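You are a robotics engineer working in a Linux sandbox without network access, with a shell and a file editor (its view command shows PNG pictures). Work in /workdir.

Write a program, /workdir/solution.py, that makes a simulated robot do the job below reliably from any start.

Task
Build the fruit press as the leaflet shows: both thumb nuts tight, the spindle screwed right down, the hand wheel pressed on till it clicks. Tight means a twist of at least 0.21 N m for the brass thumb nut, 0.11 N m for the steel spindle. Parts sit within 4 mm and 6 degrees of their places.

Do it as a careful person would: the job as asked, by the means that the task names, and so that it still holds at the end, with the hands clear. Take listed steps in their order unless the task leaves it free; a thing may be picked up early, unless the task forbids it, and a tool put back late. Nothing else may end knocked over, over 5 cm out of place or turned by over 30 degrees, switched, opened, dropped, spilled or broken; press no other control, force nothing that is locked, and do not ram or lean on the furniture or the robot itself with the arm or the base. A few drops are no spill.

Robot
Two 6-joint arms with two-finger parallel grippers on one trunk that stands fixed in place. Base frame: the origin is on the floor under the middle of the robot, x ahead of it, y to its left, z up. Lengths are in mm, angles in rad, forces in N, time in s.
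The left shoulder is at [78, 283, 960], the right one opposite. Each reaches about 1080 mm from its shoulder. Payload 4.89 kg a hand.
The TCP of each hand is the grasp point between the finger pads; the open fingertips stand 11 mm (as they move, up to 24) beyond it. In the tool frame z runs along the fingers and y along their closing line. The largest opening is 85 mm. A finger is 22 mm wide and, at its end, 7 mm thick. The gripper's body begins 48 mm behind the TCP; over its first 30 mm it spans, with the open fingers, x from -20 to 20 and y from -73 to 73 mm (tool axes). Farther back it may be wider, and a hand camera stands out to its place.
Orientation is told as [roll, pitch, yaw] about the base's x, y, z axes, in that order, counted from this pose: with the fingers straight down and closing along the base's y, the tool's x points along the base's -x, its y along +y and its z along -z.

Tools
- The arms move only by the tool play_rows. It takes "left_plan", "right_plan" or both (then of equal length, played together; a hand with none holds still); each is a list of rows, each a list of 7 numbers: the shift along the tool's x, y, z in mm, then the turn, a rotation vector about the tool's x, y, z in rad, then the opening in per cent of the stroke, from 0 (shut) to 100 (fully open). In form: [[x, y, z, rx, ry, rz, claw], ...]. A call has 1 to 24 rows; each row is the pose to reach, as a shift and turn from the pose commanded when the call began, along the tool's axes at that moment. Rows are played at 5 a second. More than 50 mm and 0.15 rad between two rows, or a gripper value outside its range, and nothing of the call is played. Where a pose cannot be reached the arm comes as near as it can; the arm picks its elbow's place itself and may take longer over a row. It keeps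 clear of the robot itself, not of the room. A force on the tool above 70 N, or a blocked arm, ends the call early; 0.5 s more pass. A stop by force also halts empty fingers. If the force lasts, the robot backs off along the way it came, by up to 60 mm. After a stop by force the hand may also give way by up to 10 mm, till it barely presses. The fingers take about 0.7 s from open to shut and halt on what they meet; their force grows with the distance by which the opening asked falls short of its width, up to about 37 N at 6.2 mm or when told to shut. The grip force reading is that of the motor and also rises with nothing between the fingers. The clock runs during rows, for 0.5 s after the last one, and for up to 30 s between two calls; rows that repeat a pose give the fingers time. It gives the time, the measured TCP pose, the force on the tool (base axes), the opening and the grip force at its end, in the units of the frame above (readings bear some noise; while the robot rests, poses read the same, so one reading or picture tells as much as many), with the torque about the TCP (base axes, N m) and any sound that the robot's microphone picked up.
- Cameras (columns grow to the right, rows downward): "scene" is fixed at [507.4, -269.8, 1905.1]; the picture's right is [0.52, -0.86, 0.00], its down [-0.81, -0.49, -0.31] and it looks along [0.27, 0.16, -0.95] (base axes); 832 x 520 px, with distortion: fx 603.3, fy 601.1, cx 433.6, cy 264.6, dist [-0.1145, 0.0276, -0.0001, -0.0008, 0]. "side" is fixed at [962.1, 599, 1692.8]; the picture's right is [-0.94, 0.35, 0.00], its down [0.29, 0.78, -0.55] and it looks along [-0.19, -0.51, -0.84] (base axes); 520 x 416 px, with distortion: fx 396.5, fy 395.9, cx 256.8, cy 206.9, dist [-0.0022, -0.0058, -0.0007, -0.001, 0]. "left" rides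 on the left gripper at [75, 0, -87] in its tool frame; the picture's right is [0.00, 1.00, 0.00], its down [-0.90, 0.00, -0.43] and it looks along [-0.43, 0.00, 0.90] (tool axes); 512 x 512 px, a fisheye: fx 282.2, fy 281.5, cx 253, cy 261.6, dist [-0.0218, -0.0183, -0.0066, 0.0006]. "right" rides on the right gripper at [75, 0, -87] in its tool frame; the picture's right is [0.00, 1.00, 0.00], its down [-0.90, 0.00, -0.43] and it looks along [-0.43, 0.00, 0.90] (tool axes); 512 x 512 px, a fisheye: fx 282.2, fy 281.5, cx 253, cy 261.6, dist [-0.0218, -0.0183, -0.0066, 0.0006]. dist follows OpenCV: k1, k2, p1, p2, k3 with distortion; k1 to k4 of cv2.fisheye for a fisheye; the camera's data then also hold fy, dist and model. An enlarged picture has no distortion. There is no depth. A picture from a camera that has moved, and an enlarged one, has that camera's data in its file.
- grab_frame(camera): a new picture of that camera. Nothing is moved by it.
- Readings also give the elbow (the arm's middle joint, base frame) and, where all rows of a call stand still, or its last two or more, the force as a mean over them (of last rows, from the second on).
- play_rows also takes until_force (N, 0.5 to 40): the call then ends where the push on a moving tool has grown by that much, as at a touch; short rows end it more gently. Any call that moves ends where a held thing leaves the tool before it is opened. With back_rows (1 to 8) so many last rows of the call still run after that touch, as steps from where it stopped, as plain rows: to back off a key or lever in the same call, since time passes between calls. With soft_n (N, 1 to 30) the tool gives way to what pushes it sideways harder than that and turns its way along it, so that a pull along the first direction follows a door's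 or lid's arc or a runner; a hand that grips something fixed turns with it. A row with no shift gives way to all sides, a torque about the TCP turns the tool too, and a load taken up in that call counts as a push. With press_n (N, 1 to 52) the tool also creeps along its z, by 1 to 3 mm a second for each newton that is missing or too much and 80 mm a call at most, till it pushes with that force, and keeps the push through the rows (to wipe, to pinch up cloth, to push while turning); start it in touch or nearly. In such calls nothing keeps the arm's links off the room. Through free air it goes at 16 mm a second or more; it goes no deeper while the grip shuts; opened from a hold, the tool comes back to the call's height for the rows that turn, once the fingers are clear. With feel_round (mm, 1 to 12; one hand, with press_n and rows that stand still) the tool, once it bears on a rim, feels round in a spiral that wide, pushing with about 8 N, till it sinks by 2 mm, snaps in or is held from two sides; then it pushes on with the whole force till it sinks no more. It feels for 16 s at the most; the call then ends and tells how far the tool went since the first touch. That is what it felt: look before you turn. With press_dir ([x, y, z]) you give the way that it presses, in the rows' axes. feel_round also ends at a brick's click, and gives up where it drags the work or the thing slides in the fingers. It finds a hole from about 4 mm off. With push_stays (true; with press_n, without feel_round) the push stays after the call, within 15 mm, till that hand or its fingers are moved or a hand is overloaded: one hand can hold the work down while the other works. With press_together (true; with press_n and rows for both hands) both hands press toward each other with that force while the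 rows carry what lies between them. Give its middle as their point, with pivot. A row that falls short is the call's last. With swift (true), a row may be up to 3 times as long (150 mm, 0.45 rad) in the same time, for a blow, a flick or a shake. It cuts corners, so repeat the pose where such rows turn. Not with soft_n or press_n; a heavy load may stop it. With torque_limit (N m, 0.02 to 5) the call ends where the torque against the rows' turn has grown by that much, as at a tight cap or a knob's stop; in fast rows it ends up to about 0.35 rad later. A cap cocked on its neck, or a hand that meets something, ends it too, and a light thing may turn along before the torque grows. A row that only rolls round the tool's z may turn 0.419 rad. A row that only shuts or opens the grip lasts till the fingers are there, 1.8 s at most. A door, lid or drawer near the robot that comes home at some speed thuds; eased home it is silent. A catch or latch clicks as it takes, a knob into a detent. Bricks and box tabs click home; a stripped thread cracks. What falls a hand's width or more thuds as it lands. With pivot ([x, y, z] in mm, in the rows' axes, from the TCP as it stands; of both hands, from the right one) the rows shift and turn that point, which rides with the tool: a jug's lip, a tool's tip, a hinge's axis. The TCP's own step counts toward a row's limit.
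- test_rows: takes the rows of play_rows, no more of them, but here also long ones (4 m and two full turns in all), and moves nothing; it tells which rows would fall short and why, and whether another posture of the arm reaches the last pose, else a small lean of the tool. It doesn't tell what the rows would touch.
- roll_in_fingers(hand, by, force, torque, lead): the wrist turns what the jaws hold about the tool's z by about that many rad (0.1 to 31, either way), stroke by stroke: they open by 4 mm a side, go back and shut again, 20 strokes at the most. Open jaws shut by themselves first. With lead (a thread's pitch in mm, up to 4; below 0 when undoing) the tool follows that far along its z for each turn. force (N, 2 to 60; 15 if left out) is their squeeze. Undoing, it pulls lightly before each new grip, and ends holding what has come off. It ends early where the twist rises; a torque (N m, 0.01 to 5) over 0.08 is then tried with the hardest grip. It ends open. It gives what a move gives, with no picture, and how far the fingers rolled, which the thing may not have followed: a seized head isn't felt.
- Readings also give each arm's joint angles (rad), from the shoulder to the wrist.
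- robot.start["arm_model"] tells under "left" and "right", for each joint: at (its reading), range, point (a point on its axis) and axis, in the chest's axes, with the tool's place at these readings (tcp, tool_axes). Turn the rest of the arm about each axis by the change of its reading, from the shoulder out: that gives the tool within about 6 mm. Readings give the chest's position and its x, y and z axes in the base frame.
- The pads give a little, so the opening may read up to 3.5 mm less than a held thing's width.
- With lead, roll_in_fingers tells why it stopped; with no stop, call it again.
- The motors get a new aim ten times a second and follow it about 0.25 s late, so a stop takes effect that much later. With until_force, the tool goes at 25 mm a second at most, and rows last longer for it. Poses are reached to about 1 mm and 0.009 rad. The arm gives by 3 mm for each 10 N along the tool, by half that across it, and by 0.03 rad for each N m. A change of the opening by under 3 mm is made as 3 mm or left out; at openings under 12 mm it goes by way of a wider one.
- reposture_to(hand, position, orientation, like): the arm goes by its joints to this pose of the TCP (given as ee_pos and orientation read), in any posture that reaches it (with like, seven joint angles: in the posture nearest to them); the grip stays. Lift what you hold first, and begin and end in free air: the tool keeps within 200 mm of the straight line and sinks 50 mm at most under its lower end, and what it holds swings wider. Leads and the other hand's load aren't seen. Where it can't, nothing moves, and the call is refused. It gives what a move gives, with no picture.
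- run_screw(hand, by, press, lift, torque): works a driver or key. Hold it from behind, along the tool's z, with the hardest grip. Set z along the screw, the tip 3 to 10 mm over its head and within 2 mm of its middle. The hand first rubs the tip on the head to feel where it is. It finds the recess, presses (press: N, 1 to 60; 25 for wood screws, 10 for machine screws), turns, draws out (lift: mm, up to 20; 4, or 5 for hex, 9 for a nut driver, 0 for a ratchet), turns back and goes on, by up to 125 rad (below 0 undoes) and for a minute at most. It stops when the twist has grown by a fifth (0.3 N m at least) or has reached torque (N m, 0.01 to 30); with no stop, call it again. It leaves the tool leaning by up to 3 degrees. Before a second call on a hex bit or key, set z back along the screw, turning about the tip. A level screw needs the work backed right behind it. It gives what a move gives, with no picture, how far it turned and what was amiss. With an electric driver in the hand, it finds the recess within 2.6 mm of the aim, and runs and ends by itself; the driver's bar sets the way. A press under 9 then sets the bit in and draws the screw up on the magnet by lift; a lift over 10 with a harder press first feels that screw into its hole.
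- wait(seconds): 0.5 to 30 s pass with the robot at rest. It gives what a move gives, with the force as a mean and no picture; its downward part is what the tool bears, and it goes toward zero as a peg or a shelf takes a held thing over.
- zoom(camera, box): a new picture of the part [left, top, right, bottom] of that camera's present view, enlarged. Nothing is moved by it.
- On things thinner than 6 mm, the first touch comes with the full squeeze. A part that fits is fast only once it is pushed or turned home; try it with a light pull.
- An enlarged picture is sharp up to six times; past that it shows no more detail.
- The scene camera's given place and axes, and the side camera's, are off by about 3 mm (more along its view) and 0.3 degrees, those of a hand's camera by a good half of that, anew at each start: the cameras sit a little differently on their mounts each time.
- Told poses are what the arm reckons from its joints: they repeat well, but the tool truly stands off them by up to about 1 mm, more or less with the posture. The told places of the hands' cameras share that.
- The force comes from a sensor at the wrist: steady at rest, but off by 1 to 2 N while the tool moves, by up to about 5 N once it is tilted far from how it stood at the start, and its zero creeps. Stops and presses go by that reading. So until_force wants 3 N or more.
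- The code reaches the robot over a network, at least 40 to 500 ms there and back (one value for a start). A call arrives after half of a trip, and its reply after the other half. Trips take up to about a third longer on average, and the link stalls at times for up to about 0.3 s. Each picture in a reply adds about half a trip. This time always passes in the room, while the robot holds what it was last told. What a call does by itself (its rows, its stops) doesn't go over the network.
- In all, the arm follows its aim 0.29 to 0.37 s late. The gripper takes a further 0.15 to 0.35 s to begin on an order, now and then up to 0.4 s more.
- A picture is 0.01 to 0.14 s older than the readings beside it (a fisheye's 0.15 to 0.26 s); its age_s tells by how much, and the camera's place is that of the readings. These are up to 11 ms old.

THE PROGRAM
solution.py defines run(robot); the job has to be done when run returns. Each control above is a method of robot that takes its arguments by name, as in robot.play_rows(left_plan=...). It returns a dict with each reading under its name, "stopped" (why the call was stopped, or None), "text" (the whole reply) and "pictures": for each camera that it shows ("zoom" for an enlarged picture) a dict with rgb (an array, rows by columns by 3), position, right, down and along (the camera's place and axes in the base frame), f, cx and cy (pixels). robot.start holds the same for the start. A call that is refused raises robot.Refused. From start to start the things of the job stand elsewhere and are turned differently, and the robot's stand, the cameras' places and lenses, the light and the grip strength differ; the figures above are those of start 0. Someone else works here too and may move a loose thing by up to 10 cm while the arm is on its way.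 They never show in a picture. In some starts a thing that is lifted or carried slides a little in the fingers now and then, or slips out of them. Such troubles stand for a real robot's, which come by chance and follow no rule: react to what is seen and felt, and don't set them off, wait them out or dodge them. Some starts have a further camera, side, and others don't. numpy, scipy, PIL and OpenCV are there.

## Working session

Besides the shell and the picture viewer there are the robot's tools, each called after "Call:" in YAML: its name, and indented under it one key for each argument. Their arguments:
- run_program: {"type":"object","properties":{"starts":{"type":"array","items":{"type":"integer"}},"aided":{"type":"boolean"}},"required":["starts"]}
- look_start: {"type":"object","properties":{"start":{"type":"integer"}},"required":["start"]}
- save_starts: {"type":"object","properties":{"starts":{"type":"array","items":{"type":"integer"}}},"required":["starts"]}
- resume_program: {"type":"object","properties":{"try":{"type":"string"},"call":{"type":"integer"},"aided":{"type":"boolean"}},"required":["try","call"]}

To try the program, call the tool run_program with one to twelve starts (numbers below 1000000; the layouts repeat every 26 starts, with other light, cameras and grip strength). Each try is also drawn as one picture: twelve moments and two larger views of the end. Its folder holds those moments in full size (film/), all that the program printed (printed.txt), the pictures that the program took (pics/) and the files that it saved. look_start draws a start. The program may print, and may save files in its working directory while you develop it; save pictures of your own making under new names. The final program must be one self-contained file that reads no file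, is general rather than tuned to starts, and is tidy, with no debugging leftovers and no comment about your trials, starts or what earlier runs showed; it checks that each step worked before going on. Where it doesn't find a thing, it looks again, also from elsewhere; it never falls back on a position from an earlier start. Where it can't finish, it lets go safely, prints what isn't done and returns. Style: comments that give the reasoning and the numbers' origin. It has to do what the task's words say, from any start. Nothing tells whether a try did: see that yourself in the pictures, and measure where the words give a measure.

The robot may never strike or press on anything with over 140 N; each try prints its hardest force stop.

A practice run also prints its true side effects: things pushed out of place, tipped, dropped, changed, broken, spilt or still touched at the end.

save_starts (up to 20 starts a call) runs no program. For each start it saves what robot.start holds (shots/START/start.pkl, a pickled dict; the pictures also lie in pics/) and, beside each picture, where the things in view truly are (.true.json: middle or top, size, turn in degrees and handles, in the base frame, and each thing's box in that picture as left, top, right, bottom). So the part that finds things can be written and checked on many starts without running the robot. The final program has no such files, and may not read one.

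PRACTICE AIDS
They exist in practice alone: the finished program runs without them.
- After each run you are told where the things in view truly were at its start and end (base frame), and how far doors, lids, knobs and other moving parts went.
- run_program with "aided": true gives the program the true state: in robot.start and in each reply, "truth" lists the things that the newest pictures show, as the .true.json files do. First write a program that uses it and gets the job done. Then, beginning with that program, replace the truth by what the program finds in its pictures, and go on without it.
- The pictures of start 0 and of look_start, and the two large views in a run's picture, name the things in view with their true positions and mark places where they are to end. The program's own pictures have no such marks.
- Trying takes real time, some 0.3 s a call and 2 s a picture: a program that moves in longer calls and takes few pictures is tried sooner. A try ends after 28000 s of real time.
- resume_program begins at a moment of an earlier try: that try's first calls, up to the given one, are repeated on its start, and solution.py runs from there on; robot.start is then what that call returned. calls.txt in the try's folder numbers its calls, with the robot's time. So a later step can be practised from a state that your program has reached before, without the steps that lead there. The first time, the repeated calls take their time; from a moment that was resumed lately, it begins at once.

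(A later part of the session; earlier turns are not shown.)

```bash
cd /workdir && cat src/50_bench.py
```

```text
# ---------------------------------------------------------------- what stands on the table

# The ways a part can rest on a flat top, each with the middle of its footprint at the origin.
STANDING = np.eye(4)
# The spindle lies level on its collar, or tipped by 13 degrees on the collar's edge and its tip.
RESTS = {"spindle": [pose((-SPINDLE_H / 2, 0, COLLAR_R), Y * np.pi / 2), pose((-32, 0, 4.1), Y * np.radians(77))],
         "stave": [pose((0, STAVE_H / 2, 4), X * np.pi / 2), pose((-STAVE_H / 2, 0, 15), Y * np.pi / 2), STANDING]}
# The share of its edges that a thing must show. Bare table gives under 0.2, clutter up to 0.4.
SEEN, FOUND = 0.3, 0.43
BALL = 58.0         # the radius of the arm's wrist joints


class Thing:
    def __init__(self, kind, T):
        self.kind, self.shape, self.T = kind, SHAPES[kind], T
        self.holder = None      # the rack or block that it stands in, or the pan once it is fitted
        self.astray = False     # it may not be where T says
        self.trip = []          # the pose and holder that it was last taken from, and those that it was meant for

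    @property
    def fitted(self):
        return self.holder is not None and self.holder.kind == "pan"

    @property
    def middle(self):
        return carry(self.T, np.mean(self.shape.bounds, 0))


def alike(shape, T):
    """The poses that look like T; for a round part, one every 15 degrees. A stave's ends are alike too."""
    step = shape.period or np.pi / 12
    ends = [T, T @ pose(STAVE_H * Z, X * np.pi)] if shape is SHAPES["stave"] else [T]
    return [end @ upright(0, 0, 0, step * k) for end in ends for k in range(round(2 * np.pi / step))]


def enlarged(robot, camera):
    """The table's region in a fixed camera's enlarged pictures, at about 1 mm a pixel."""
    lens = robot.start["pictures"][camera]
    frame = np.array(lens["rgb"].shape[1::-1])
    xs, ys = np.meshgrid(np.arange(540, 1260, 30), np.arange(-800, 640, 30))
    local = carry(inverse(camera_pose(lens)), np.c_[xs.ravel(), ys.ravel(), np.full(xs.size, TABLE_Z)])
    local = local[length(local[:, :2]) < 1.1 * local[:, 2]]
    matrix = np.array([[lens["f"], 0, lens["cx"]], [0, lens["fy"], lens["cy"]], [0, 0, 1]])
    pixels = cv2.projectPoints(local, np.zeros(3), np.zeros(3), matrix, np.array(lens["dist"], float))[0][:, 0]
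    pixels = pixels[((pixels > 0) & (pixels < frame)).all(1)]
    size = frame * min(1, 0.9 * lens["f"] / np.median(local[:, 2]))
    low = np.minimum(pixels.min(0), frame - size)
    high = np.maximum(low, pixels.max(0) - size)
    corners = itertools.product(*(np.linspace(a, b, int(np.ceil((b - a) / (0.9 * s))) + 1)
                                  for a, b, s in zip(low, high, size)))
    boxes = [[int(edge) for edge in (*corner, *(corner + size))] for corner in corners
             if (np.abs(pixels - corner - size / 2) < 0.45 * size).all(1).any()]
    return stitch([robot.zoom(camera=camera, box=box)["pictures"]["zoom"] for box in boxes])


def search(view, shape, rests, low, high, yaws=None, cell=2.0):
    """The best pose of a shape resting between low and high, and the share of its edges that show."""
    best = None, 0.0
    for rest in rests:
        reach = length(carry(rest, shape.edges[:, :3])[:, :2]).max()
        turn = min(0.15, 4 * cell / reach) if shape.period or rest[2, 2] < 0.9 else 0
        for rank, T in enumerate(spot(view, shape, rest, low, high, yaws, cell)):
            T, quality = fit(view, shape, T, [3 * cell, 3 * cell, 0, 0, 0, turn], pose((T @ inverse(rest))[:3, 3]))
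            shown = len(view.visible(shape, T)[0]) / len(shape.outline(carry(inverse(T), view.eye))[0])
            # A few edges fit by chance; so do the poorer matches of the coarse search.
            best = best_of([best, (T, quality * min(1, shown + 0.4) - 0.02 * rank)])
    return best


class Bench:
    """The table and the things on it."""

    def __init__(self):
        self.table = None
        self.things = []
        self.tried = collections.Counter()      # how often a thing was gone for with an arm and a grip

    def all(self, kind):
        return [thing for thing in self.things if thing.kind == kind]

    def one(self, kind):
        return self.all(kind)[0]

    def loose(self, kind):
        return [thing for thing in self.all(kind) if not thing.fitted]

    def shapes(self, *but, near=None):
        return [(thing.shape, thing.T) for thing in self.things
                if thing not in but and (near is None or length(thing.middle[:2] - near[:2]) < 260)]

    def add(self, kind, T, holder=None):
        self.things.append(Thing(kind, T))
        self.things[-1].holder = holder
        return self.things[-1]

    def put(self, thing, T):
        """Moves a thing in the plan, with all that stands in it."""
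        for other in self.things:
            if other.holder is thing:
                self.put(other, T @ inverse(thing.T) @ other.T)
        thing.T = T

    def holes(self, thing):
        """The free holes that a thing could stand in, each with its rack or block."""
        holder, places = {"stave": ("rack", RACK_SLOTS), "spindle": ("block", [BLOCK_HOLE])}.get(thing.kind, (None, []))
        taken = [other.T for other in self.all(thing.kind) if other is not thing and other.holder]
        return [(stand.T @ place, stand) for stand in self.all(holder) for place in places
                if all(apart(stand.T @ place, T) > 10 for T in taken)]

    def on_table(self, points, margin):
        return (np.abs(carry(inverse(self.table), points)[..., :2]) < TABLE_HALF - margin).all()

    # -- finding things

    def find(self, view, kind, but=()):
        """The likeliest pose of one more thing of this kind on the table, and the share of its edges that show."""
        low, high = self.table[:2, 3] - TABLE_HALF + 12, self.table[:2, 3] + TABLE_HALF - 12
        if view.tool is not None:       # a hand's view covers only what is below it
            low, high = np.maximum(low, view.eye[:2] - 300), np.minimum(high, view.eye[:2] + 380)
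        view = view.without(self.shapes(*but) + view.blockers + [(SHAPES["table"], self.table)])
        yaws = np.arange(-0.6, 0.6, 0.03) if kind == "print" else None        # the leaflet faces the robot
        cell = {"print": 4.0, "pan": 4.0}.get(kind, 2.0)
        T, quality = search(view, SHAPES[kind], RESTS.get(kind, [STANDING]), low, high, yaws, cell)
        note("find", kind, T, quality)
        return T, quality

    def survey(self, views):
        """Finds everything, the large things first; takes further views only while something is missing."""
        missing = ["pan", "full rack", "full rack", "ring", "hoop", "bar", "print", "wheel", "plate", "block",
                   "nut", "nut", "spindle"]
        for view in views:
            if self.table is None:
                # The table stands square before the robot, its front edge within arm's reach.
                T, quality = search(view, SHAPES["table"], [STANDING], (800, -400), (1200, 400), [0], 5.0)
                if quality < SEEN:
                    continue
                self.table = T
            missing = [kind for kind in missing if not self._enter(view, kind)]
            if not missing:
                return
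        if missing != ["print"]:
            raise Trouble("not found on the table: " + ", ".join(missing))

    def _enter(self, view, kind):
        if kind == "spindle":
            for block in self.all("block"):
                T, quality = fit(view, SHAPES[kind], block.T @ BLOCK_HOLE, [3, 3, 0, 0, 0, 0], others=self.shapes())
                note("spindle in block", quality)
                if quality > FOUND:
                    return self.add(kind, block.T @ BLOCK_HOLE, block)
        T, quality = self.find(view, kind)
        if quality < (SEEN if kind == "print" else FOUND):
            return None
        if kind == "full rack":
            rack = self.add("rack", T)
            return [self.add("stave", T @ slot, rack) for slot in RACK_SLOTS]
        return self.add("leaflet" if kind == "print" else kind, T)

    def resurvey(self, views):
        """Finds again whatever is astray or no longer shows in its place, the large things first."""
        lost = None
        for view in views:
            if lost is None:
                lost = [thing for thing in self.things if thing.astray or not self._stays(view, thing)]
            for thing in sorted(lost, key=lambda thing: -np.ptp(thing.shape.hull, axis=0)[:2].max()):
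                if self._relocate(view, thing, lost):
                    lost.remove(thing)
            note("lost", [thing.kind for thing in lost])
            if not lost:
                return
        for thing in lost:
            if thing.fitted:
                print(f"The {thing.kind} was felt to go home, but no camera shows it clearly.")
                thing.astray = False
        if any(thing.astray for thing in lost):
            raise Trouble("not found again: " + ", ".join(thing.kind for thing in lost if thing.astray))

    def _match(self, view, thing, T):
        """How well a thing shows near T."""
        middle = carry(T, np.mean(thing.shape.bounds, 0))
        T, quality = fit(view, thing.shape, T, [6, 6, 0, 0, 0, 0.05], pose(middle), self.shapes(thing))
        keep(thing.kind, view, thing.shape, T, self.shapes(thing), quality, thing.T)
        return quality

    def _stays(self, view, thing):
        return thing.kind == "leaflet" or thing.holder or self._match(view, thing, thing.T) > FOUND

    def _relocate(self, view, thing, lost):
        """Takes the best match of these: where it was or was bound for, a hole to stand in, the open table."""
        places = [(thing.T, thing.holder), *thing.trip[1:], *self.holes(thing)]
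        matches = [(self._match(view, thing, T), T, holder) for T, holder in places]
        T, quality = self.find(view, thing.kind, lost + [other for other in self.things if other.holder is thing])
        if T is not None and (apart(T, thing.T) > 3 or not thing.holder):
            # Of the poses that look alike, the one nearest its old one keeps what stands in it in the right holes.
            matches.append((quality, max(alike(thing.shape, T), key=lambda T: (T * thing.T)[:3, :3].sum()), None))
        quality, T, holder = max(matches, key=lambda match: match[0])
        if quality < FOUND:
            return False
        self.put(thing, T)
        thing.holder, thing.astray = holder, False
        return True

    # -- keeping clear

    def clearance(self, arm, T, gap, but=(), load=np.zeros((0, 3)), limit=20.0):
        """The room round the fingertips, and round the rest of the hand, its load's points and the wrist."""
        skin = gripper_shape(gap).skin
        tips = skin[:, 2] > -5
        groups = carry(T, skin[tips]), carry(T, np.vstack([skin[~tips], load])), arm.joints(T)
        things = [thing for thing in self.things if thing not in but]
        boxes = np.reshape([carry(thing.T, thing.shape.hull) for thing in things], (-1, 8, 3))
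        lows, highs = boxes.min(1), boxes.max(1)
        rooms = []
        for points, radius in zip(groups, (0, 0, BALL)):
            low, high = points.min(0), points.max(0)
            room = min(limit + radius, low[2] - TABLE_Z)
            for k in np.nonzero(((lows < high + room) & (highs > low - room)).all(1))[0]:
                room = things[k].shape.distance(carry(inverse(things[k].T), points), room)
            rooms.append(room - radius)
        return rooms[0], min(rooms[1:])
```

```bash
cd /workdir && cat src/60_plan.py src/70_hands.py
```

```text
# ---------------------------------------------------------------- choosing grips and ways

# Where each part may be pinched: the point between the pads, the way the camera looks, the width
# there, and the lowest that a fingertip may go. That is 2.5 mm over what the part stands on or,
# for the ring, over the pan's octagon; for the wheel over its spokes. Later entries are second
# choices: the shallow ones keep a leaning finger over the next stave, or the knuckles over the pan's rim.
PINCHES = {
    "ring": [((0, SLOT_R, 12), 0, 18, 7.6)],
    "stave": [((x, 0, STAVE_H - 13), 0, 8, STAVE_H - 27) for x in (0, -7, 7)]
    + [((0, 0, STAVE_H - 13), np.pi / 2, 30, STAVE_H - 27), ((0, 0, STAVE_H - 5), 0, 8, STAVE_H - 11)],
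    "hoop": [((0, 51.3, 9), 0, 19, 2.5)],
    "plate": [((0, 0, PLATE_H - 14), 0, 18, PLATE_H - 30)],
    "bar": [((0, 0, 12), 0, 28, 2.5), ((0, 0, 15), 0, 28, 10.0)],
    "nut": [((0, 0, 9.5), 0, 29, 3.0)],
    "spindle": [((0, 0, 45), 0, 26, COLLAR_LOW + 1.5)],
    "wheel": [((0, 0, 17), 0, 25, 10.0)],
}
LEANS = np.radians([0, 15, -15, 30, -30, 45, -45, 60, -60, 72, -72])
SLACK = 10.0        # the fingers come and go this much wider than the part
LOOK_FROM = 60.0    # from this far back the camera sees a part over the fingertips
LEAVE_BY = 28.0     # and this far back the tips are well clear of it
CLEAR_TOP = TABLE_Z + PLATE_H + 12      # above every loose part, wherever someone may have put it
NO_WAY = 1e3


class Grip:
    """How a hand holds a part: the tool's pose in the part's frame."""

    def __init__(self, point, facing, width, depth, lean, slant, second):
        # A slanting pad dips a corner: it is 11 mm from its middle to its side.
        bite = np.clip((depth - 11 * np.sin(slant)) / np.cos(slant), -5.0 if depth < 3 else 1.0, 14.0)
        self.pose = pose(point) @ tool_axes(facing, lean) @ pose((bite - fingertip(width)) * Z)
        self.width, self.lean = width, lean
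        self.cost = (lean / 0.5) ** 2 + 0.3 * (lean > 0) + 0.8 * second


@functools.cache
def grips(kind, lying):
    """The grips in which the hand touches the part with nothing but its pads, the plainest first."""
    found = []
    for (rank, (point, facing, width, lowest)), lean in itertools.product(enumerate(PINCHES[kind]), LEANS):
        depth, slant = point[2] - lowest, abs(lean)
        if lying:
            depth, slant = carry(RESTS[kind][0], point)[2] - 1.8, np.pi / 2 - slant
        for flip in (0, np.pi) if point[0] or point[1] else (0,):
            grip = Grip(point, facing + flip, width, depth, lean, min(slant, 1.4), rank > 0)
            hand = gripper_shape(width + SLACK).skin
            if min(SHAPES[kind].distance(carry(back(grip.pose, by), hand), 3.0) for by in (0, 15, 30)) > 2:
                found.append(grip)
    return sorted(found, key=lambda grip: grip.cost)


def back(T, by):
    return T @ pose(-by * Z)


def reach_cost(arm, tool, rise, retreat):
    """How awkward it is for the arm to take this pose, to rise from it and to draw back from it."""
    if abs(tool[2, 1]) > 0.15 or tool[2, 2] > -0.25:    # the fingers close level and point down
        return NO_WAY
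    if abs(arm.roll(tool)) > ROLL_LIMIT - 0.2:          # a closer look may ask for another turn
        return NO_WAY
    spare = min(arm.spare(T) for T in (tool, shifted(tool, rise * Z), back(tool, retreat)))
    return 4 * np.exp(-spare / 15) + 0.25 * abs(arm.roll(tool)) if spare > 5 else NO_WAY


def room_cost(bench, arm, thing, tool, width, rise):
    """How tight it is round the open hand on its way in and out, and round the shut one as it rises."""
    checks = [(back(tool, by), width + SLACK) for by in (0, 15, 35, LOOK_FROM)]
    checks += [(shifted(tool, up * Z), width) for up in np.linspace(0, rise, int(rise / 15) + 2)[1:]]
    tips, rest = np.inf, np.inf
    for T, gap in checks:
        tips, rest = np.minimum((tips, rest), bench.clearance(arm, T, gap, (thing,), limit=12.0))
        if tips < 1.0 or rest < 2.5:
            return NO_WAY
    return 3 * np.exp(-tips / 1.5) + 14 * np.exp(-rest / 3.5) - 0.45    # nothing at the limit


def best_station(bench, arm, thing, T, grip, rise, limit, retreat=LEAVE_BY):
    """Of the poses that look like T the easiest with this grip, after its cost; None from limit on."""
    best = limit, None
    costs = [(reach_cost(arm, variant @ grip.pose, rise, retreat), variant) for variant in alike(thing.shape, T)]
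    for cost, variant in sorted(costs, key=lambda pair: pair[0]):
        if cost + 0.3 < best[0]:        # a smaller gain is not worth the reckoning
            cost += room_cost(bench, arm, thing, variant @ grip.pose, grip.width, rise)
            best = min(best, (cost, variant), key=lambda pair: pair[0])
    return best


def depth_in(holder):
    """How deep things stand in a holder; in the pan it is the rim's height over the floor."""
    return {"rack": RACK_H - 8, "block": BLOCK_H - 6, "pan": 13}.get(holder and holder.kind, 0)


def lift_of(thing):
    """How far a thing goes straight up to be free."""
    return depth_in(thing.holder) + 12


@dataclasses.dataclass
class Transfer:
    """One hand's way of bringing a thing from start to goal."""
    arm: Arm
    thing: Thing
    grip: Grip
    start: np.ndarray
    goal: np.ndarray

    def passable(self, bench, rise):
        """Whether there are routes to the thing, with it to the goal, and away from there."""
        arm, grip = self.arm, self.grip
        take, leave = self.start @ grip.pose, self.goal @ grip.pose
        legs = ((shifted(take, lift_of(self.thing) * Z), shifted(leave, rise * Z), grip.width, self.thing, inverse(grip.pose)),
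                (arm.parking, back(take, LOOK_FROM), grip.width + SLACK),
                (arm.farthest(leave, -leave[:3, 2], LOOK_FROM), arm.parking, grip.width + SLACK))
        return all(plan_route(bench, arm, *leg) for leg in legs)


def plan_transfer(bench, arms, things, goal, rise, square=False):
    """The easiest Transfer of one of the things to a goal that it comes down on from rise above, or None.

    With square the tool's z must be the part's axis, as it has to be for screwing.
    """
    best, ends, limit = None, {}, 40.0
    for rank, thing in enumerate(things):
        for grip, arm in itertools.product(grips(thing.kind, tilt_of(thing.T) > 1), arms):
            # The first things are preferred, and a way that has not failed yet.
            left = limit - grip.cost - 0.5 * rank - 2 * bench.tried[thing, arm, grip]
            if left <= 0 or square and grip.lean:
                continue
            if (grip, arm) not in ends:
                ends[grip, arm] = best_station(bench, arm, thing, goal, grip, rise, limit - grip.cost)
            leave, end = ends[grip, arm]
            if end is not None and leave < left:
                take, start = best_station(bench, arm, thing, thing.T, grip, lift_of(thing), left - leave, LOOK_FROM)
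                plan = Transfer(arm, thing, grip, start, end)
                if start is not None and plan.passable(bench, rise):
                    best, limit = plan, limit + take + leave - left
    note("cost", limit)
    return best


def plan_route(bench, arm, start, goal, gap, load=None, hold=None):
    """Waypoints to a goal: up, across at the lowest height that is clear, and down; None if there is no way."""
    skin = carry(hold, load.shape.skin) if load else np.zeros((0, 3))
    outline = np.vstack([gripper_shape(gap).skin, skin])

    def room(T):
        return min(bench.clearance(arm, T, gap, [load], skin, 12.0))

    def free(waypoints, need):
        poses = [T for A, B in zip(waypoints, waypoints[1:]) for T in arm.between(A, B, 10.0, 0.07)]
        return all(arm.spare(T) > 3 for T in poses) and all(room(T) >= need for T in poses[::-1])

    def climb(T, z):
        """Straight up as far as the arm reaches, the rest of the way slanting toward its base."""
        rise = max(0, z - T[2, 3])
        return [T, arm.farthest(T, Z, rise), arm.within_reach(shifted(T, rise * Z), 6.0)]

    needs = [min(3.0, room(T) - 0.5) for T in (start, goal)]
    if apart(start, goal) < 40 and free([start, goal], min(needs)):
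        return [goal]
    floor = max(T[2, 3] + CLEAR_TOP - carry(T, outline)[:, 2].min() for T in (start, goal))
    across = np.cross(unit((goal - start)[:3, 3] * [1, 1, 0]), Z)
    for z in np.arange(floor, 1160, 15):
        up, down = climb(start, z), climb(goal, z)[::-1]
        if min(room(up[-1]), room(down[0])) < 11 or not (free(up, needs[0]) and free(down, needs[1])):
            continue
        line = arm.between(up[-1], down[0], 5.0, 0.05)
        detours = [[arm.within_reach(shifted(line[len(line) // 2], side * across))] for side in (0, 80, -80, 160, -160)]
        for via in [[], *detours]:
            if free([up[-1], *via, down[0]], 11.0):
                route = up + via + down
                return [B for A, B in zip(route, route[1:]) if not np.allclose(A, B, atol=0.01)]
    return None


# ---------------------------------------------------------------- taking and placing

SURE = 0.38         # the share of its edges that a thing shows at the least from close by
# Where a part that lands on a rim is tried next: the mouths take it from about 1.3 mm off.
PECKS = [radius * heading(angle) for radius, count in ((1.4, 6), (2.8, 8), (4.4, 4))
         for angle in np.arange(count) * 2 * np.pi / count]
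WIDE = ("pan", "ring", "hoop", "bar", "wheel", "rack")     # their size in a picture tells their distance


def lean_of(T, goal):
    return np.arccos(np.clip(T[:3, 2] @ goal[:3, 2], -1, 1))


def reach_spare(arm, point, along=-Z):
    """The arm's spare length with the fingers at a point, pointing that way."""
    facing = unit((point - arm.base) * [1, 1, 0])
    side = unit(np.cross(facing, along))
    T = pose(point)
    T[:3, :3] = np.c_[np.cross(side, along), side, along]
    return arm.spare(T)


class Hands:
    """Both arms at work on the bench, one at a time."""

    def __init__(self, robot):
        self.robot = robot
        self.arms = [Arm(robot, side) for side in ("left", "right")]
        self.bench = Bench()

    def travel(self, arm, goal):
        """Goes to a goal, the other arm out of the way. It comes down feeling, for things may have been moved."""
        for other in self.arms:
            if other is not arm and apart(other.aim, other.parking) > 5 and goal is not arm.parking:
                self.travel(other, other.parking)
        route = plan_route(self.bench, arm, arm.aim, goal, max(arm.gap, arm.opening), arm.held, arm.hold)
        if route is None:
            raise Trouble(f"the {arm.side} arm has no clear way")
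        if len(route) > 1 and route[-2][2, 3] > goal[2, 3] + 15:
            arm.free_move(*route[:-1])
            arm.free_move(goal, mm=12, until_force=15)
        else:
            arm.free_move(*route)

    # -- looking

    def picture(self, arm, thing, margin, centre=Z, within=np.inf):
        """The hand's picture of a thing, or of its edges within a distance of a centre, and what may hide it."""
        others = self.bench.shapes(thing, near=thing.middle)
        eye = carry(arm.aim, arm.mount[:3, 3])
        points = in_sight(thing.shape, thing.T, eye, others + [(gripper_shape(arm.gap), arm.aim)])[0]
        points = points[length(points - centre) < within]
        return arm.look([points if len(points) > 11 else carry(thing.T, thing.shape.hull)], margin), others

    def sight(self, arm, thing, spans, centre=None, within=np.inf, level=False):
        """A thing's pose as the hand's camera sees it now; spans are along and about the base's axes.

        With level, the thing's known height sets the arm's right: it is told up to 2 mm off, and a
        slanting look turns that into an error to the side.
        """
        centre = thing.middle if centre is None else centre
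        view, others = self.picture(arm, thing, 3 + max(spans), centre, within)
        T, quality = fit(view, thing.shape, thing.T, spans, pose(centre), others)
        if thing.kind == "stave" and thing.holder:      # it may lean in its slot
            leaning = [T @ pose(-lean * 45 * Y, -lean * X) for lean in (-0.08, -0.04, 0.04, 0.08)]
            T, quality = refit(view, thing.shape, T, [1, 1.5, 0, 0.015, 0, 0.01], T, others, leaning)
        if level:
            freed, better = fit(view, thing.shape, T, [3, 3, 3, 0, 0, min(spans[5], 0.02)], pose(centre), others)
            if better > max(0.55, quality - 0.02):
                T, quality = freed, better
        keep(thing.kind, view, thing.shape, T, others, quality, thing.T)
        if quality < SURE:
            thing.astray = True
            raise Trouble(f"the {thing.kind} does not show where it should be")
        if level:
            arm.level(T[2, 3] - thing.T[2, 3])
            T[2, 3] = thing.T[2, 3]
        return T

    def sight_load(self, arm):
        """Measures how the load sits in the fingers; it may have slid or turned between the pads."""
        thing, level = arm.held, unit(arm.aim[:3, 0] * [1, 1, 0])
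        thing.T = arm.aim @ arm.hold
        view, others = self.picture(arm, thing, 9)
        slides = [(-drop * Z, turn) for drop in range(-6, 19, 3) for turn in (-0.05, 0, 0.05)]
        slides += [(0 * Z, turn) for turn in np.arange(-0.24, 0.25, 0.04)] + [(by * level, 0) for by in (-3.5, 3.5)]
        rivals = [shifted(arm.aim @ pose(turn=turn * Y) @ arm.hold, shift) for shift, turn in slides]
        # A turn is doubted: a slight one can lay two edges of a face that is seen edge-on onto one clear line.
        T, quality = refit(view, thing.shape, thing.T, [1.5, 1, 1.5, 0.015, 0.02, 0.02], arm.aim, others, rivals, 0.07)
        keep(thing.kind, view, thing.shape, T, others, quality, arm.aim @ arm.hold)
        if quality > SEEN:
            hold = inverse(arm.aim) @ T
            arm.slid += length((inverse(hold) - inverse(arm.hold))[:3, 3])
            thing.T, arm.hold = T, hold

    def hover(self, thing, distance):
        """Brings the nearer hand over a thing, at least that far off, to look at it; gives its arm."""
        arm = max(self.arms, key=lambda arm: reach_spare(arm, thing.middle))
        facing = np.arctan2(*(thing.middle - arm.base)[1::-1])
        lean = np.clip((40 - reach_spare(arm, thing.middle + distance * Z)) / 400, 0, 0.6)
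        arm.opening = FULL_GAP
        for extra in range(0, 200, 20):
            tool = arm.within_reach(back(pose(thing.middle) @ tool_axes(facing, lean), distance + extra))
            if min(self.bench.clearance(arm, tool, FULL_GAP)) > 12:
                break
        self.travel(arm, tool)
        return arm

    def inspect(self, thing):
        """Finds a lying part afresh from above: from afar, or from along it, its direction is easily mistaken."""
        if tilt_of(thing.T) > 1:
            arm, middle = self.hover(thing, 120), thing.middle[:2]
            view = arm.look([carry(thing.T, thing.shape.hull)], 35)
            view = view.without(self.bench.shapes(thing) + view.blockers)
            T, quality = best_of([fit(view, thing.shape, thing.T, [14, 14, 0, 0, 0, 0.2], pose(thing.middle)),
                                  search(view, thing.shape, RESTS[thing.kind], middle - 40, middle + 40, cell=1.0)])
            keep(thing.kind, view, thing.shape, T, [], quality, thing.T)
            if quality < FOUND:
                thing.astray = True
                raise Trouble(f"the {thing.kind} does not lie where it seemed to")
            thing.T = T

    def confirm(self, arm, thing, goal, holder):
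        """Checks in a picture that a thing sits at its goal, within the task's 4 mm and 6 degrees."""
        thing.T = goal
        view, others = self.picture(arm, thing, 10)
        turn = 0.03 if thing.shape.period else 0
        # A stave has 5 degrees of play in its slot, but its foot cannot go anywhere.
        snug = [1.5, 1.5, 1.5, 0.09 if thing.kind == "stave" else 0.02, 0.02, turn]
        rival = fit(view, thing.shape, goal, [4, 4, 13, 0, 0, 3 * turn], goal, others)[0]
        T, quality = refit(view, thing.shape, goal, snug, goal, others, [rival])
        keep(thing.kind, view, thing.shape, T, others, quality, goal)
        thing.holder, thing.astray = holder, quality < SEEN
        if thing.astray:
            raise Trouble(f"the {thing.kind} does not show in its place")
        off = length((T - goal)[:3, 3])
        if off > 4 or length(turn_of(inverse(goal) @ T)) > 0.105:
            thing.T, thing.holder = T, None
            raise Trouble(f"the {thing.kind} sits {off:.1f} mm off its place")
        if thing.kind == "stave":
            thing.T = T

    # -- taking

    def approach(self, arm, thing, grip):
        """Brings the open fingers round a thing, measuring it on the way."""
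        arm.width, arm.opening = grip.width, grip.width + SLACK
        tool = thing.T @ grip.pose
        self.travel(arm, arm.farthest(tool, -tool[:3, 2], LOOK_FROM))
        turn = 0.15 if thing.shape.period or tilt_of(thing.T) > 1 else 0
        on_table = abs(thing.T[2, 3] - TABLE_Z) < 0.1
        thing.T = self.sight(arm, thing, [14, 14, 0, 0, 0, turn], level=on_table and thing.kind in WIDE)
        if arm.spare(thing.T @ grip.pose) < 1:
            raise Trouble(f"the {thing.kind} is not within this reach after all")
        thing.astray = True             # until the fingers are safely round it
        arm.free_move(back(thing.T @ grip.pose, LEAVE_BY), mm=10, until_force=8)
        arm.free_move(thing.T @ grip.pose, mm=6, until_force=6)

    def take(self, plan):
        arm, thing, grip = plan.arm, plan.thing, plan.grip
        thing.T = plan.start
        self.bench.tried[thing, arm, grip] += 1
        self.approach(arm, thing, grip)
        arm.set_gap(0, 2)
        note("gripped", arm.gap, arm.force)
        if not arm.grips:
            raise Trouble(f"the fingers shut to {arm.gap:.0f} mm on the {thing.kind}")
        arm.held, arm.hold, arm.slid = thing, inverse(grip.pose), 0.0
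        thing.trip = [(thing.T, thing.holder), (plan.goal, None)]
        rise, thing.holder, thing.astray = lift_of(thing), None, False
        arm.free_move(shifted(arm.aim, rise * Z), mm=6)

    # -- placing

    def bring(self, arm, goal, joint):
        """Holds the load over its goal; gives the goal as measured on the joint's gauge from there.

        The same camera sees the load and the gauge, so its own error and the arm's drop out.
        """
        gauge = joint.gauge
        self.travel(arm, shifted(goal, joint.rise * Z) @ inverse(arm.hold) @ pose(joint.aside * Y))
        if not arm.grips:
            raise Trouble(f"the {arm.held.kind} slipped out of the fingers")
        self.sight_load(arm)
        if gauge is None:
            return goal
        turn = 0.06 if gauge.shape.period and joint.within > 60 else 0
        T = self.sight(arm, gauge, [8, 8, 0, 0, 0, turn], goal[:3, 3], joint.within, gauge.kind in ("ring", "rack"))
        change, whole = T @ inverse(gauge.T), gauge.holder or gauge
        self.bench.put(whole, change @ whole.T)
        return change @ goal

    def lower(self, arm, goal, height):
        """Lowers the load from a height over its goal till it bears; gives by how much it stopped short."""
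        tool = goal @ inverse(arm.hold)
        arm.free_move(shifted(tool, height * Z), mm=10, until_force=8)
        arm.move(shifted(tool, -1.5 * Z), mm=2.5, until_force=8)
        short = arm.measured[2, 3] - tool[2, 3]
        note("lowered", arm.reply["stopped"], short, arm.force, arm.gap)
        if not arm.grips:
            raise Trouble(f"the {arm.held.kind} slipped out of the fingers")
        return short

    def insert(self, arm, goal, joint):
        """Sets the load into its goal. If it lands on a rim, measures again and then tries round about."""
        # A slide along the line of sight hardly shows. On its rim a ring stops 6 mm short, a stave over 9.
        home = {"ring": 3.0, "stave": 6.0}.get(arm.held.kind, 4.0)
        for offsets in ([0 * Z], [0 * Z] + PECKS):
            goal = self.bring(arm, goal, joint)
            height = joint.rise - 6
            for offset in offsets:
                short = self.lower(arm, shifted(goal, goal[:3, :3] @ offset), height)
                if short < home:
                    arm.free_move(arm.measured)     # takes the strain off, which would flick a light part
                    return goal
                height = short + 3
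                arm.free_move(shifted(arm.aim, 3 * Z), mm=3)
            arm.free_move(shifted(goal, joint.rise * Z) @ inverse(arm.hold), mm=8)
            if arm.slid > 6:        # what hangs by the fingertips would be knocked out of them
                break
        raise Trouble(f"the {arm.held.kind} stops {short:.0f} mm short of its place")

    def let_go(self, arm):
        """Opens the fingers and draws them back. A load is astray until it has been seen again."""
        if arm.held:
            thing, arm.held = arm.held, None
            thing.T, thing.holder = (arm.measured @ arm.hold, None) if arm.grips else thing.trip[0]
            thing.astray = True
        arm.set_gap(arm.width + SLACK, 2)
        arm.free_move(arm.farthest(arm.aim, -arm.aim[:3, 2], LOOK_FROM), mm=12)

    def straighten(self, stave, goal):
        """Stands a stave upright that leans in its slot: shut fingertips bear on its top and draw it over."""
        best = 40.0, None
        for facing, lean, arm in itertools.product(np.arange(4) * np.pi / 4, LEANS[:5], self.arms):
            tip = pose((-9 * np.sign(lean), 0, -fingertip(0)))          # leaning, the tips touch with an edge
            touch = types.SimpleNamespace(pose=pose(STAVE_H * Z) @ tool_axes(facing, lean) @ tip, width=0)
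            cost, end = best_station(self.bench, arm, stave, goal, touch, 12, best[0] - abs(lean))
            if end is not None:
                best = cost + abs(lean), (arm, end @ touch.pose)
        if best[1] is None:
            return
        arm, tool = best[1]
        arm.opening = 0
        self.travel(arm, arm.farthest(tool, -tool[:3, 2], LOOK_FROM))
        self.confirm(arm, stave, goal, stave.holder)
        over = carry(goal, STAVE_H * Z) - carry(stave.T, STAVE_H * Z) + (stave.T - goal)[:3, 3]
        tool = shifted(tool, carry(stave.T, STAVE_H * Z) - carry(goal, STAVE_H * Z))
        arm.free_move(shifted(tool, 8 * Z), mm=10)
        arm.move(shifted(tool, -3 * Z), mm=1, until_force=3)
        note("touch", arm.reply["stopped"], arm.measured[2, 3] - tool[2, 3], arm.force, over)
        bearing = shifted(arm.aim, -1.2 * Z)        # the arm gives by that much at 4 N
        arm.move(bearing, shifted(bearing, over * [1, 1, 0]), mm=1)
        note("drawn", arm.force)
        arm.free_move(shifted(arm.aim, 6 * Z), mm=1.5)
        arm.free_move(arm.farthest(arm.aim, -arm.aim[:3, 2], LOOK_FROM), mm=12)
        self.confirm(arm, stave, goal, stave.holder)

    # -- fastening

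    def screw(self, arm, thing, grip, joint, seat):
        """Turns a part, which stands on its thread, until it is down on its seat and takes the torque."""
        arm.held, thing.astray, tool = None, False, thing.T @ grip.pose
        if lean_of(arm.aim, tool) > 0.02 or length((arm.aim - tool)[:3, 3]) > 1.5:
            arm.set_gap(arm.width + SLACK, 2)       # it has slid: the tool must turn about the part's own axis
            arm.free_move(tool, mm=2)
        for _ in range(8):
            # 19 rad is what a call gets through in its minute.
            reply = self.robot.roll_in_fingers(hand=arm.side, by=19, torque=joint.torque, lead=joint.lead)
            arm.heard(reply)
            arm.opening, before = arm.gap, thing.T[2, 3]
            thing.T[2, 3] = max(seat, before - joint.lead * reply["fingers rolled"] / (2 * np.pi))
            # The tool follows the lead only in part, so it is set on the part afresh each time.
            arm.free_move(shifted(thing.T @ grip.pose, 4 * Z))
            thing.T = self.sight(arm, thing, [1.5, 1.5, 6, 0, 0, 0])
            note("screwed", reply["stopped"], reply["fingers rolled"], thing.T[2, 3] - seat, before - thing.T[2, 3])
            if "torque asked" in (reply["stopped"] or "") and thing.T[2, 3] < seat + 1.8:
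                return
            arm.free_move(thing.T @ grip.pose, mm=4)
        raise Trouble(f"the {thing.kind} did not come tight")

    def press(self, arm):
        """Pushes the load on till it clicks; push fits need up to 30 N."""
        for force in (36, 48):
            arm.play([arm.aim] * 14, press_n=force)
            note("pressed", arm.measured @ arm.hold, arm.force, arm.reply.get("heard"))
            if any(sound in str(arm.reply.get("heard")) for sound in ("snap", "click")):
                return
        raise Trouble(f"the {arm.held.kind} did not click home")
```

```bash
cd /workdir && cat src/80_job.py
```

```text
# ---------------------------------------------------------------- the job

@dataclasses.dataclass
class Joint:
    """How a part goes into its place."""
    kind: str
    place: np.ndarray       # its pose in the pan's frame; for a threaded part where the thread takes
    rise: float             # it is measured from this far above, where it is still 12 mm or more clear
    gauge: Thing = None     # the thing that it is measured against
    within: float = 130.0   # and how much of that, round the place
    aside: float = 0.0      # the look is taken from this far to the side, where the part hides the gauge
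    run: float = 0.0        # how far it goes on down when it is screwed or pressed
    lead: float = 0.0       # a thread's pitch
    torque: float = 0.0     # and its twist: a third over the task's, well short of the pads' slipping at 0.45 N m
    along: tuple = ()       # the ways that the fingers may point, in the pan's frame, if they are not free
    part: Thing = None
    troubles: int = 0

    @property
    def done(self):
        return self.part is not None and self.part.fitted


def leaflet_steps(bench):
    """The leaflet's steps 2 to 10. The staves go in round the side away from the spout first."""
    pan, ring, hoop, bar = (bench.one(kind) for kind in ("pan", "ring", "hoop", "bar"))
    slot = pose((SLOT_R, 0, FLOOR + SLOT_FLOOR), Z * np.pi / 2)
    staves = [Joint("stave", upright(0, 0, 0, k * np.pi / 4) @ slot, 28, ring) for k in range(8)]
    staves[4].along = unit(0.6 * Y - Z), unit(-0.8 * Y - Z)     # between a post and a neighbour the hand leans aside
    bar_top, spindle_seat = SHOULDER + BAR_H, SHOULDER + BUSH_H - COLLAR_LOW
    return [
        Joint("ring", pose(FLOOR * Z), 25, pan),
        *staves,
        Joint("hoop", pose((FLOOR + SLOT_FLOOR + STAVE_H + HOOP_ROOF - HOOP_H) * Z), 30, ring),
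        Joint("plate", pose(BOSS * Z), 110, hoop),
        Joint("bar", pose(SHOULDER * Z), 50, pan, aside=26),
        *(Joint("nut", pose((x, 0, bar_top + 8)), 40, pan, 45, run=8, lead=1.5, torque=0.28, along=(-Z,))
          for x in (POST_X, -POST_X)),
        Joint("spindle", pose((spindle_seat + 12) * Z), 50, bar, 55, run=12, lead=3.0, torque=0.16, along=(-Z,)),
        Joint("wheel", pose((spindle_seat + COLLAR_TOP + 1.5) * Z), 36, bar, run=1.5, along=(-Z,)),
    ]


STAY = (0 * Z, 0 * Z)       # the way of a pan that is left where it is


def pan_room(points, T, way):
    """The level room between each point and a pan at T, its spout included, along a way of shifts."""
    rooms = []
    for (start, end), (centre, radius) in itertools.product(zip(way, way[1:]), ((0 * Z, 104), (-115 * Y, 18))):
        arms, leg = (points - carry(T, centre) - start)[:, :2], (end - start)[:2]
        share = np.clip(arms @ leg / max(leg @ leg, 1e-9), 0, 1)
        rooms.append(length(arms - share[:, None] * leg) - radius)
    return np.min(rooms, 0)


class Job(Hands):
    def __init__(self, robot):
        super().__init__(robot)
        self.steps = []
        self.scene_error = None     # of the scene camera's places, as a hand's camera tells

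    @property
    def pending(self):
        return [joint for joint in self.steps if not joint.done]

    def build(self):
        for arm in self.arms:
            arm.free_move(arm.parking)
            if not arm.calibrate():
                print(f"The {arm.side} camera could not be checked on its fingers; its told place is used.")
        self.bench.survey(self.overviews())
        self.steps = leaflet_steps(self.bench)
        self.work()

    def work(self):
        """Does the first step that is not done. After any trouble it clears its hands and takes stock."""
        troubled = False
        while self.pending:
            try:
                if troubled:
                    self.stand_clear()
                    self.bench.resurvey(self.overviews())
                if self.pending[0].kind == "ring":
                    self.ready_pan()
                self.fit(self.pending[0])
                troubled = False
                save_bench(self)
            except (Trouble, self.robot.Refused) as trouble:
                note("TROUBLE", trouble)
                troubled, joint = True, (self.pending or self.steps)[0]
                joint.troubles += 1
                if joint.troubles > 7:
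                    raise
                print(f"Taking stock: {trouble}.")

    def overviews(self):
        """Views of the table, each taken only when the earlier ones did not show everything."""
        view = enlarged(self.robot, "scene")
        if self.scene_error is not None:
            view.camera = shifted(view.camera, self.scene_error)
        yield view
        if "side" in self.robot.start["pictures"]:
            yield enlarged(self.robot, "side")
        if self.bench.table is not None:
            front = self.bench.table[:3, 3] - TABLE_HALF[0] * X
            for arm, out in itertools.product(self.arms, (150, 450)):
                below = front + arm.sign * out * Y
                self.travel(arm, arm.within_reach(pose(below + 360 * Z - 20 * X) @ tool_axes(0)))
                corners = np.c_[rectangle(110, 110), np.zeros(4)]
                yield arm.look([below + 220 * X + corner + corners for corner in corners], 20)

    def stand_clear(self):
        """Puts down what a hand still holds, and parks both."""
        for arm in self.arms:
            if arm.held and arm.grips:
                self.put_aside(arm)
            elif arm.held or min(self.bench.clearance(arm, arm.aim, arm.gap)) < 8:
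                self.let_go(arm)
        for arm in self.arms:
            self.travel(arm, arm.parking)

    def withdraw(self):
        """Ends with empty hands, clear of everything. If there is no better way, a load goes straight down."""
        for attempt in range(4):
            try:
                for arm in self.arms:
                    if attempt > 1 and arm.held:
                        arm.move(shifted(arm.aim, (TABLE_Z + 10 - arm.aim[2, 3]) * Z), mm=5, until_force=6)
                        self.let_go(arm)
                return self.stand_clear()
            except (Trouble, self.robot.Refused) as trouble:
                print(f"The hands are not yet clear: {trouble}.")

    # -- step 1: the pan, within both arms' reach

    def sight_pan(self):
        """Measures the pan from over its posts; gives the arm that looked."""
        pan = self.bench.one("pan")
        arm = self.hover(pan, 170)
        T = self.sight(arm, pan, [18, 18, 0, 0, 0, 0.12], level=True)
        if self.scene_error is None:        # the scene camera errs alike on all things
            self.scene_error = (T - pan.T)[:3, 3]
            for thing in self.bench.things:
                thing.T = shifted(thing.T, self.scene_error)
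            self.bench.table = shifted(self.bench.table, self.scene_error)
        self.bench.put(pan, T)
        return arm

    def strain(self, T):
        """How hard it is to reach all places on a pan at T. Where it may, a hand leans to reach farther."""
        total = 0.0
        for joint in self.pending:
            top = carry(T @ joint.place, (SHAPES[joint.kind].bounds[1][2] + 15) * Z)
            costs = []
            for arm in self.arms:
                fetch = max(reach_spare(arm, thing.middle) for thing in self.bench.loose(joint.kind))
                if not joint.along:
                    spare = reach_spare(arm, top + 30 * Z)
                    costs.append((max(0, 20 - spare) / 70) ** 2 + min(3, (max(0, 20 - fetch) / 70) ** 2))
                for along in joint.along:
                    spare = reach_spare(arm, top + (50 if joint.run else 10) * Z, T[:3, :3] @ along)
                    costs.append(min(4 * np.exp(-spare / 12), 30 - spare / 10) + 4 * (fetch < 15))
            total += min(costs)
        return total

    def plan_pull(self):
        """The best way for the pan, of one or two straight pulls; None if it is best left where it is.

        Gives the way's shifts and, for its first pull, the parts in the way and the arm and pose that hook it.
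        """
        bench, pan = self.bench, self.bench.one("pan")
        others = [thing for thing in bench.things if thing is not pan]
        outlines = [cv2.convexHull(np.float32(carry(thing.T, thing.shape.skin)[:, :2]))[:, 0] for thing in others]
        outlines = [np.linspace(outline, np.roll(outline, 1, 0), 7).reshape(-1, 2) for outline in outlines]
        points, starts = np.pad(np.vstack(outlines), ((0, 0), (0, 1))), np.cumsum([0, *map(len, outlines[:-1])])
        fixed = np.array([thing.kind not in PINCHES or thing.holder is not None for thing in others])
        needs = np.minimum(12, np.minimum.reduceat(pan_room(points, pan.T, STAY), starts) - 1)

        def rate(way):
            """A way's cost and what is in it. Racks, block and leaflet have to stay where they are."""
            rooms = np.minimum.reduceat(pan_room(points, pan.T, way), starts)
            blocks = rooms < needs
            cost = 3 * blocks.sum() + 4 * np.exp(-rooms[~blocks] / 10).sum() + NO_WAY * (blocks & fixed).any()
            return cost + (length(np.diff(way, axis=0)) / 100 + 1.5).sum(), list(itertools.compress(others, blocks))

        limit = self.strain(pan.T) + rate(STAY)[0] - 2
        shifts = [np.array([x, y, 0.0]) for x in range(-390, 31, 15) for y in range(-300, 301, 15)]
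        shifts = [s for s in shifts if length(s) > 25 and bench.on_table(pan.T[:3, 3] + s, 108) and rate([s, s])[0] < limit]
        ends = sorted((self.strain(shifted(pan.T, shift)), k) for k, shift in enumerate(shifts))
        ways = [(strain, [0 * Z, shifts[k]]) for strain, k in ends]
        ways += [(strain, [0 * Z, via, shifts[k]]) for strain, k in ends[:40:4] for via in shifts[::2]]
        for cost, way in sorted(((strain + rate(way)[0], way) for strain, way in ways), key=lambda pair: pair[0]):
            if cost >= limit:
                break
            hooks = (self.plan_hook(start, end, rate(way)[1]) for start, end in zip(way, way[1:]))
            first = next(hooks)
            if first and all(hooks):
                return way, rate(way[:2])[1], *first
        return None

    def plan_hook(self, start, end, but):
        """An arm and a pose, in the pan's frame, with the open fingers inside the rim that leads."""
        bench, pan, shift = self.bench, self.bench.one("pan"), end - start
        for lean, sense, arm in itertools.product(np.radians([0, 10, 20, 30]), (1, -1), self.arms):
            facing = np.arctan2(*(-sense * shift)[1::-1])       # the camera may be on either side
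            # The tips stand 62 mm from the middle, 14 short of the rim, their lowest corner on the floor.
            tips = carry(pan.T, (FLOOR + 11 * np.sin(lean)) * Z) + 62 * unit(shift)
            hook = back(pose(tips) @ tool_axes(facing, sense * lean), fingertip(FULL_GAP))
            down = [shifted(hook, up * Z) for up in (3.5, 20, 40, 60)]
            along = [shifted(hook, start + share * shift + up * Z) for share in np.linspace(0, 1, 8) for up in (0, 60)]
            others = [thing for thing in bench.things if thing is not pan]
            if (all(arm.spare(T) > 10 for T in along)
                    and all(min(bench.clearance(arm, T, FULL_GAP, others)) > 3 for T in down)
                    and all(min(bench.clearance(arm, T, FULL_GAP, [pan, *but])) > 8 for T in along)):
                return arm, inverse(pan.T) @ hook
        return None

    def ready_pan(self):
        """Pulls the pan nearer if need be. At 35 N it is too heavy for one hand's pinch, but it slides at 20 N."""
        pan = self.bench.one("pan")
        self.sight_pan()
        for _ in range(7):
            pull = self.plan_pull()
            note("PULL", self.strain(pan.T), pull and (np.array(pull[0])[1:, :2].tolist(), [thing.kind for thing in pull[1]], pull[2].side, int(np.degrees(np.pi - tilt_of(pull[3])))))
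            if pull is None:
                return
            way, blocking, arm, hook = pull
            for thing in blocking:
                self.inspect(thing)
                self.move_aside(thing, way)
            shift = way[1]
            arm.opening = FULL_GAP
            self.travel(arm, shifted(pan.T @ hook, 60 * Z))
            pan.T = self.sight(arm, pan, [8, 8, 0, 0, 0, 0.06])
            hook = pan.T @ hook
            arm.free_move(shifted(hook, 20 * Z), mm=12)
            arm.move(shifted(hook, 0.5 * Z), mm=3, until_force=5)
            start = arm.measured
            if start[2, 3] > hook[2, 3] + 4:
                raise Trouble("the fingers did not get down into the pan")
            # The fingers go 14 mm to meet the rim, and the arm gives by 6 more.
            stopped = arm.move(shifted(start, shift + 20 * unit(shift)), mm=6, until_force=40)
            note("pulled", stopped, arm.measured[:3, 3] - start[:3, 3], arm.force)
            arm.free_move(shifted(arm.aim, -20 * unit(shift)), mm=4)
            pan.T = shifted(pan.T, (arm.aim - start)[:3, 3] * [1, 1, 0])
            arm.free_move(shifted(arm.aim, 60 * Z), mm=10)
            self.sight_pan()

    # -- stopovers

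    def shelves(self, thing, arms, way=STAY):
        """Places to put a thing down, best first, each with what it would stand in.

        Places on the table are within the arms' reach, and clear of the pan and of its way.
        """
        bench = self.bench
        yield from bench.holes(thing)
        if thing.kind == "spindle":     # it cannot stand on its tip
            return
        clutter = KDTree(np.vstack([carry(T, shape.skin)[:, :2] for shape, T in bench.shapes(thing)]))
        places = []
        for x, y in itertools.product(np.arange(-330, 100, 20), np.arange(-580, 581, 20)):
            for yaw in (0, np.pi / 2) if thing.shape.period == np.pi else (0,):
                trial = Thing(thing.kind, bench.table @ upright(x, y, 0, yaw))
                outline = carry(trial.T, thing.shape.skin[::7])
                if bench.on_table(outline, 15):
                    room = clutter.query(outline[:, :2], distance_upper_bound=60)[0].min()
                    if room > 15 and pan_room(outline, bench.one("pan").T, way).min() > 30:
                        spare = min(reach_spare(arm, trial.middle + 60 * Z) for arm in arms)
                        places.append((min(room, 45) + min(spare, 40) - apart(trial.T, thing.T) / 20, trial.T))
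        for _, T in sorted(places, key=lambda place: -place[0])[:60:4]:
            yield T, None

    def set_down(self, arm, goal, holder):
        thing = arm.held
        goal = self.insert(arm, goal, Joint(thing.kind, goal, depth_in(holder) + 16, holder))
        self.let_go(arm)
        self.confirm(arm, thing, goal, holder)

    def move_aside(self, thing, way=STAY, arms=None):
        """Moves a part out of the pan's way, or to where it can be taken the way it has to be."""
        arms = arms or [max(self.arms, key=lambda arm: reach_spare(arm, thing.middle))]
        for goal, holder in self.shelves(thing, arms, way):
            plan = plan_transfer(self.bench, self.arms, [thing], goal, depth_in(holder) + 16)
            if plan:
                note("PLAN aside", thing.kind, plan.arm.side, plan.grip.lean, plan.grip.width, plan.goal)
                self.take(plan)
                return self.set_down(plan.arm, plan.goal, holder)
        thing.astray = True
        raise Trouble(f"no hand can get at the {thing.kind}")

    def put_aside(self, arm):
        """Puts down a load that did not go in, to take it afresh: on a free place, or where it came from."""
        thing = arm.held
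        grip = types.SimpleNamespace(pose=inverse(arm.hold), width=arm.width)
        for goal, holder in self.shelves(thing, [arm]):
            rise = depth_in(holder) + 16
            goal = best_station(self.bench, arm, thing, goal, grip, rise, 40.0)[1]
            if goal is not None and plan_route(self.bench, arm, arm.aim, shifted(goal, rise * Z) @ grip.pose,
                                               arm.gap, thing, arm.hold):
                return self.set_down(arm, goal, holder)
        start, holder = thing.trip[0]
        self.set_down(arm, start, holder)

    # -- steps 2 to 10

    def plan(self, joint, things):
        """How one of the things gets to the joint, if need be after a stopover."""
        for _ in range(3):
            goal = self.bench.one("pan").T @ joint.place
            plan = plan_transfer(self.bench, self.arms, things, goal, joint.rise, square=joint.run > 0)
            if plan:
                note("PLAN", joint.kind, plan.arm.side, plan.grip.lean, plan.grip.width)
                return plan
            self.move_aside(things[0], arms=self.arms)
        raise Trouble(f"no hand can bring the {joint.kind} to its place")

    def fit(self, joint):
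        pan = self.bench.one("pan")
        if joint.kind == "hoop":
            self.check_staves()
        # Lying staves go first, while there is room for a low hand; then far ones, for a leaning hand wants
        # room on the near side. A part that a broken-off attempt has left in the joint leaves no choice.
        things = sorted(self.bench.loose(joint.kind), key=lambda thing: (tilt_of(thing.T) < 1, -thing.T[0, 3]))
        self.inspect(things[0])
        begun = [thing for thing in things if length((thing.T - pan.T @ joint.place)[:3, 3]) < 16]
        plan = self.plan(joint, begun or things)
        arm, thing, on_pan = plan.arm, plan.thing, inverse(pan.T) @ plan.goal
        if begun and joint.lead:        # it is on its thread, and must not be pulled
            goal, thing.T = plan.goal, plan.start
            self.approach(arm, thing, plan.grip)
        else:
            self.take(plan)
            goal = self.insert(arm, pan.T @ on_pan, joint)
            thing.T = upright(*(arm.measured @ arm.hold)[:3, 3], yaw_of(goal))
        goal, joint.part = shifted(goal, -joint.run * Z), thing
        if joint.lead:
            self.screw(arm, thing, plan.grip, joint, goal[2, 3])
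        elif joint.run:
            self.press(arm)
        if joint.run:                   # the twist and the height, or the click, have shown that it is home
            thing.T, thing.holder, arm.held = goal, pan, None
        self.let_go(arm)
        if not joint.run:
            self.confirm(arm, thing, goal, pan)
            self.true_up(joint)

    def true_up(self, joint):
        """A stave that leans by under 3 degrees rights itself; one past that stays so, and would miss the hoop."""
        goal = self.bench.one("pan").T @ joint.place
        for tries_left in (2, 1, 0):
            if lean_of(joint.part.T, goal) < 0.035:
                return
            note("STRAIGHTEN", lean_of(joint.part.T, goal))
            if tries_left:
                self.straighten(joint.part, goal)
        joint.part.holder = None        # so that it is taken out and set in afresh
        raise Trouble("a stave stays leaning in its slot")

    def check_staves(self):
        """Sees to it that all staves stand free and upright for the hoop."""
        pan, hoop = self.bench.one("pan"), self.bench.one("hoop")
        if apart(hoop.T, pan.T) < 100:      # it did not go down on them
            self.move_aside(hoop)
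        arm = self.sight_pan()
        staves = [joint for joint in self.steps if joint.kind == "stave"]
        for joint in staves:
            self.confirm(arm, joint.part, pan.T @ joint.place, pan)
        for joint in staves:
            self.true_up(joint)


def run(robot):
    robot = spy(robot)
    job = Job(robot)
    try:
        job.build()
    except Exception as trouble:        # whatever it is, the hands must still let go and get clear
        note(__import__("traceback").format_exc())
        left = ", ".join(joint.kind for joint in job.pending) or "all parts"
        print(f"Not finished: {trouble}. Still to fit: {left}.")
    job.withdraw()
```

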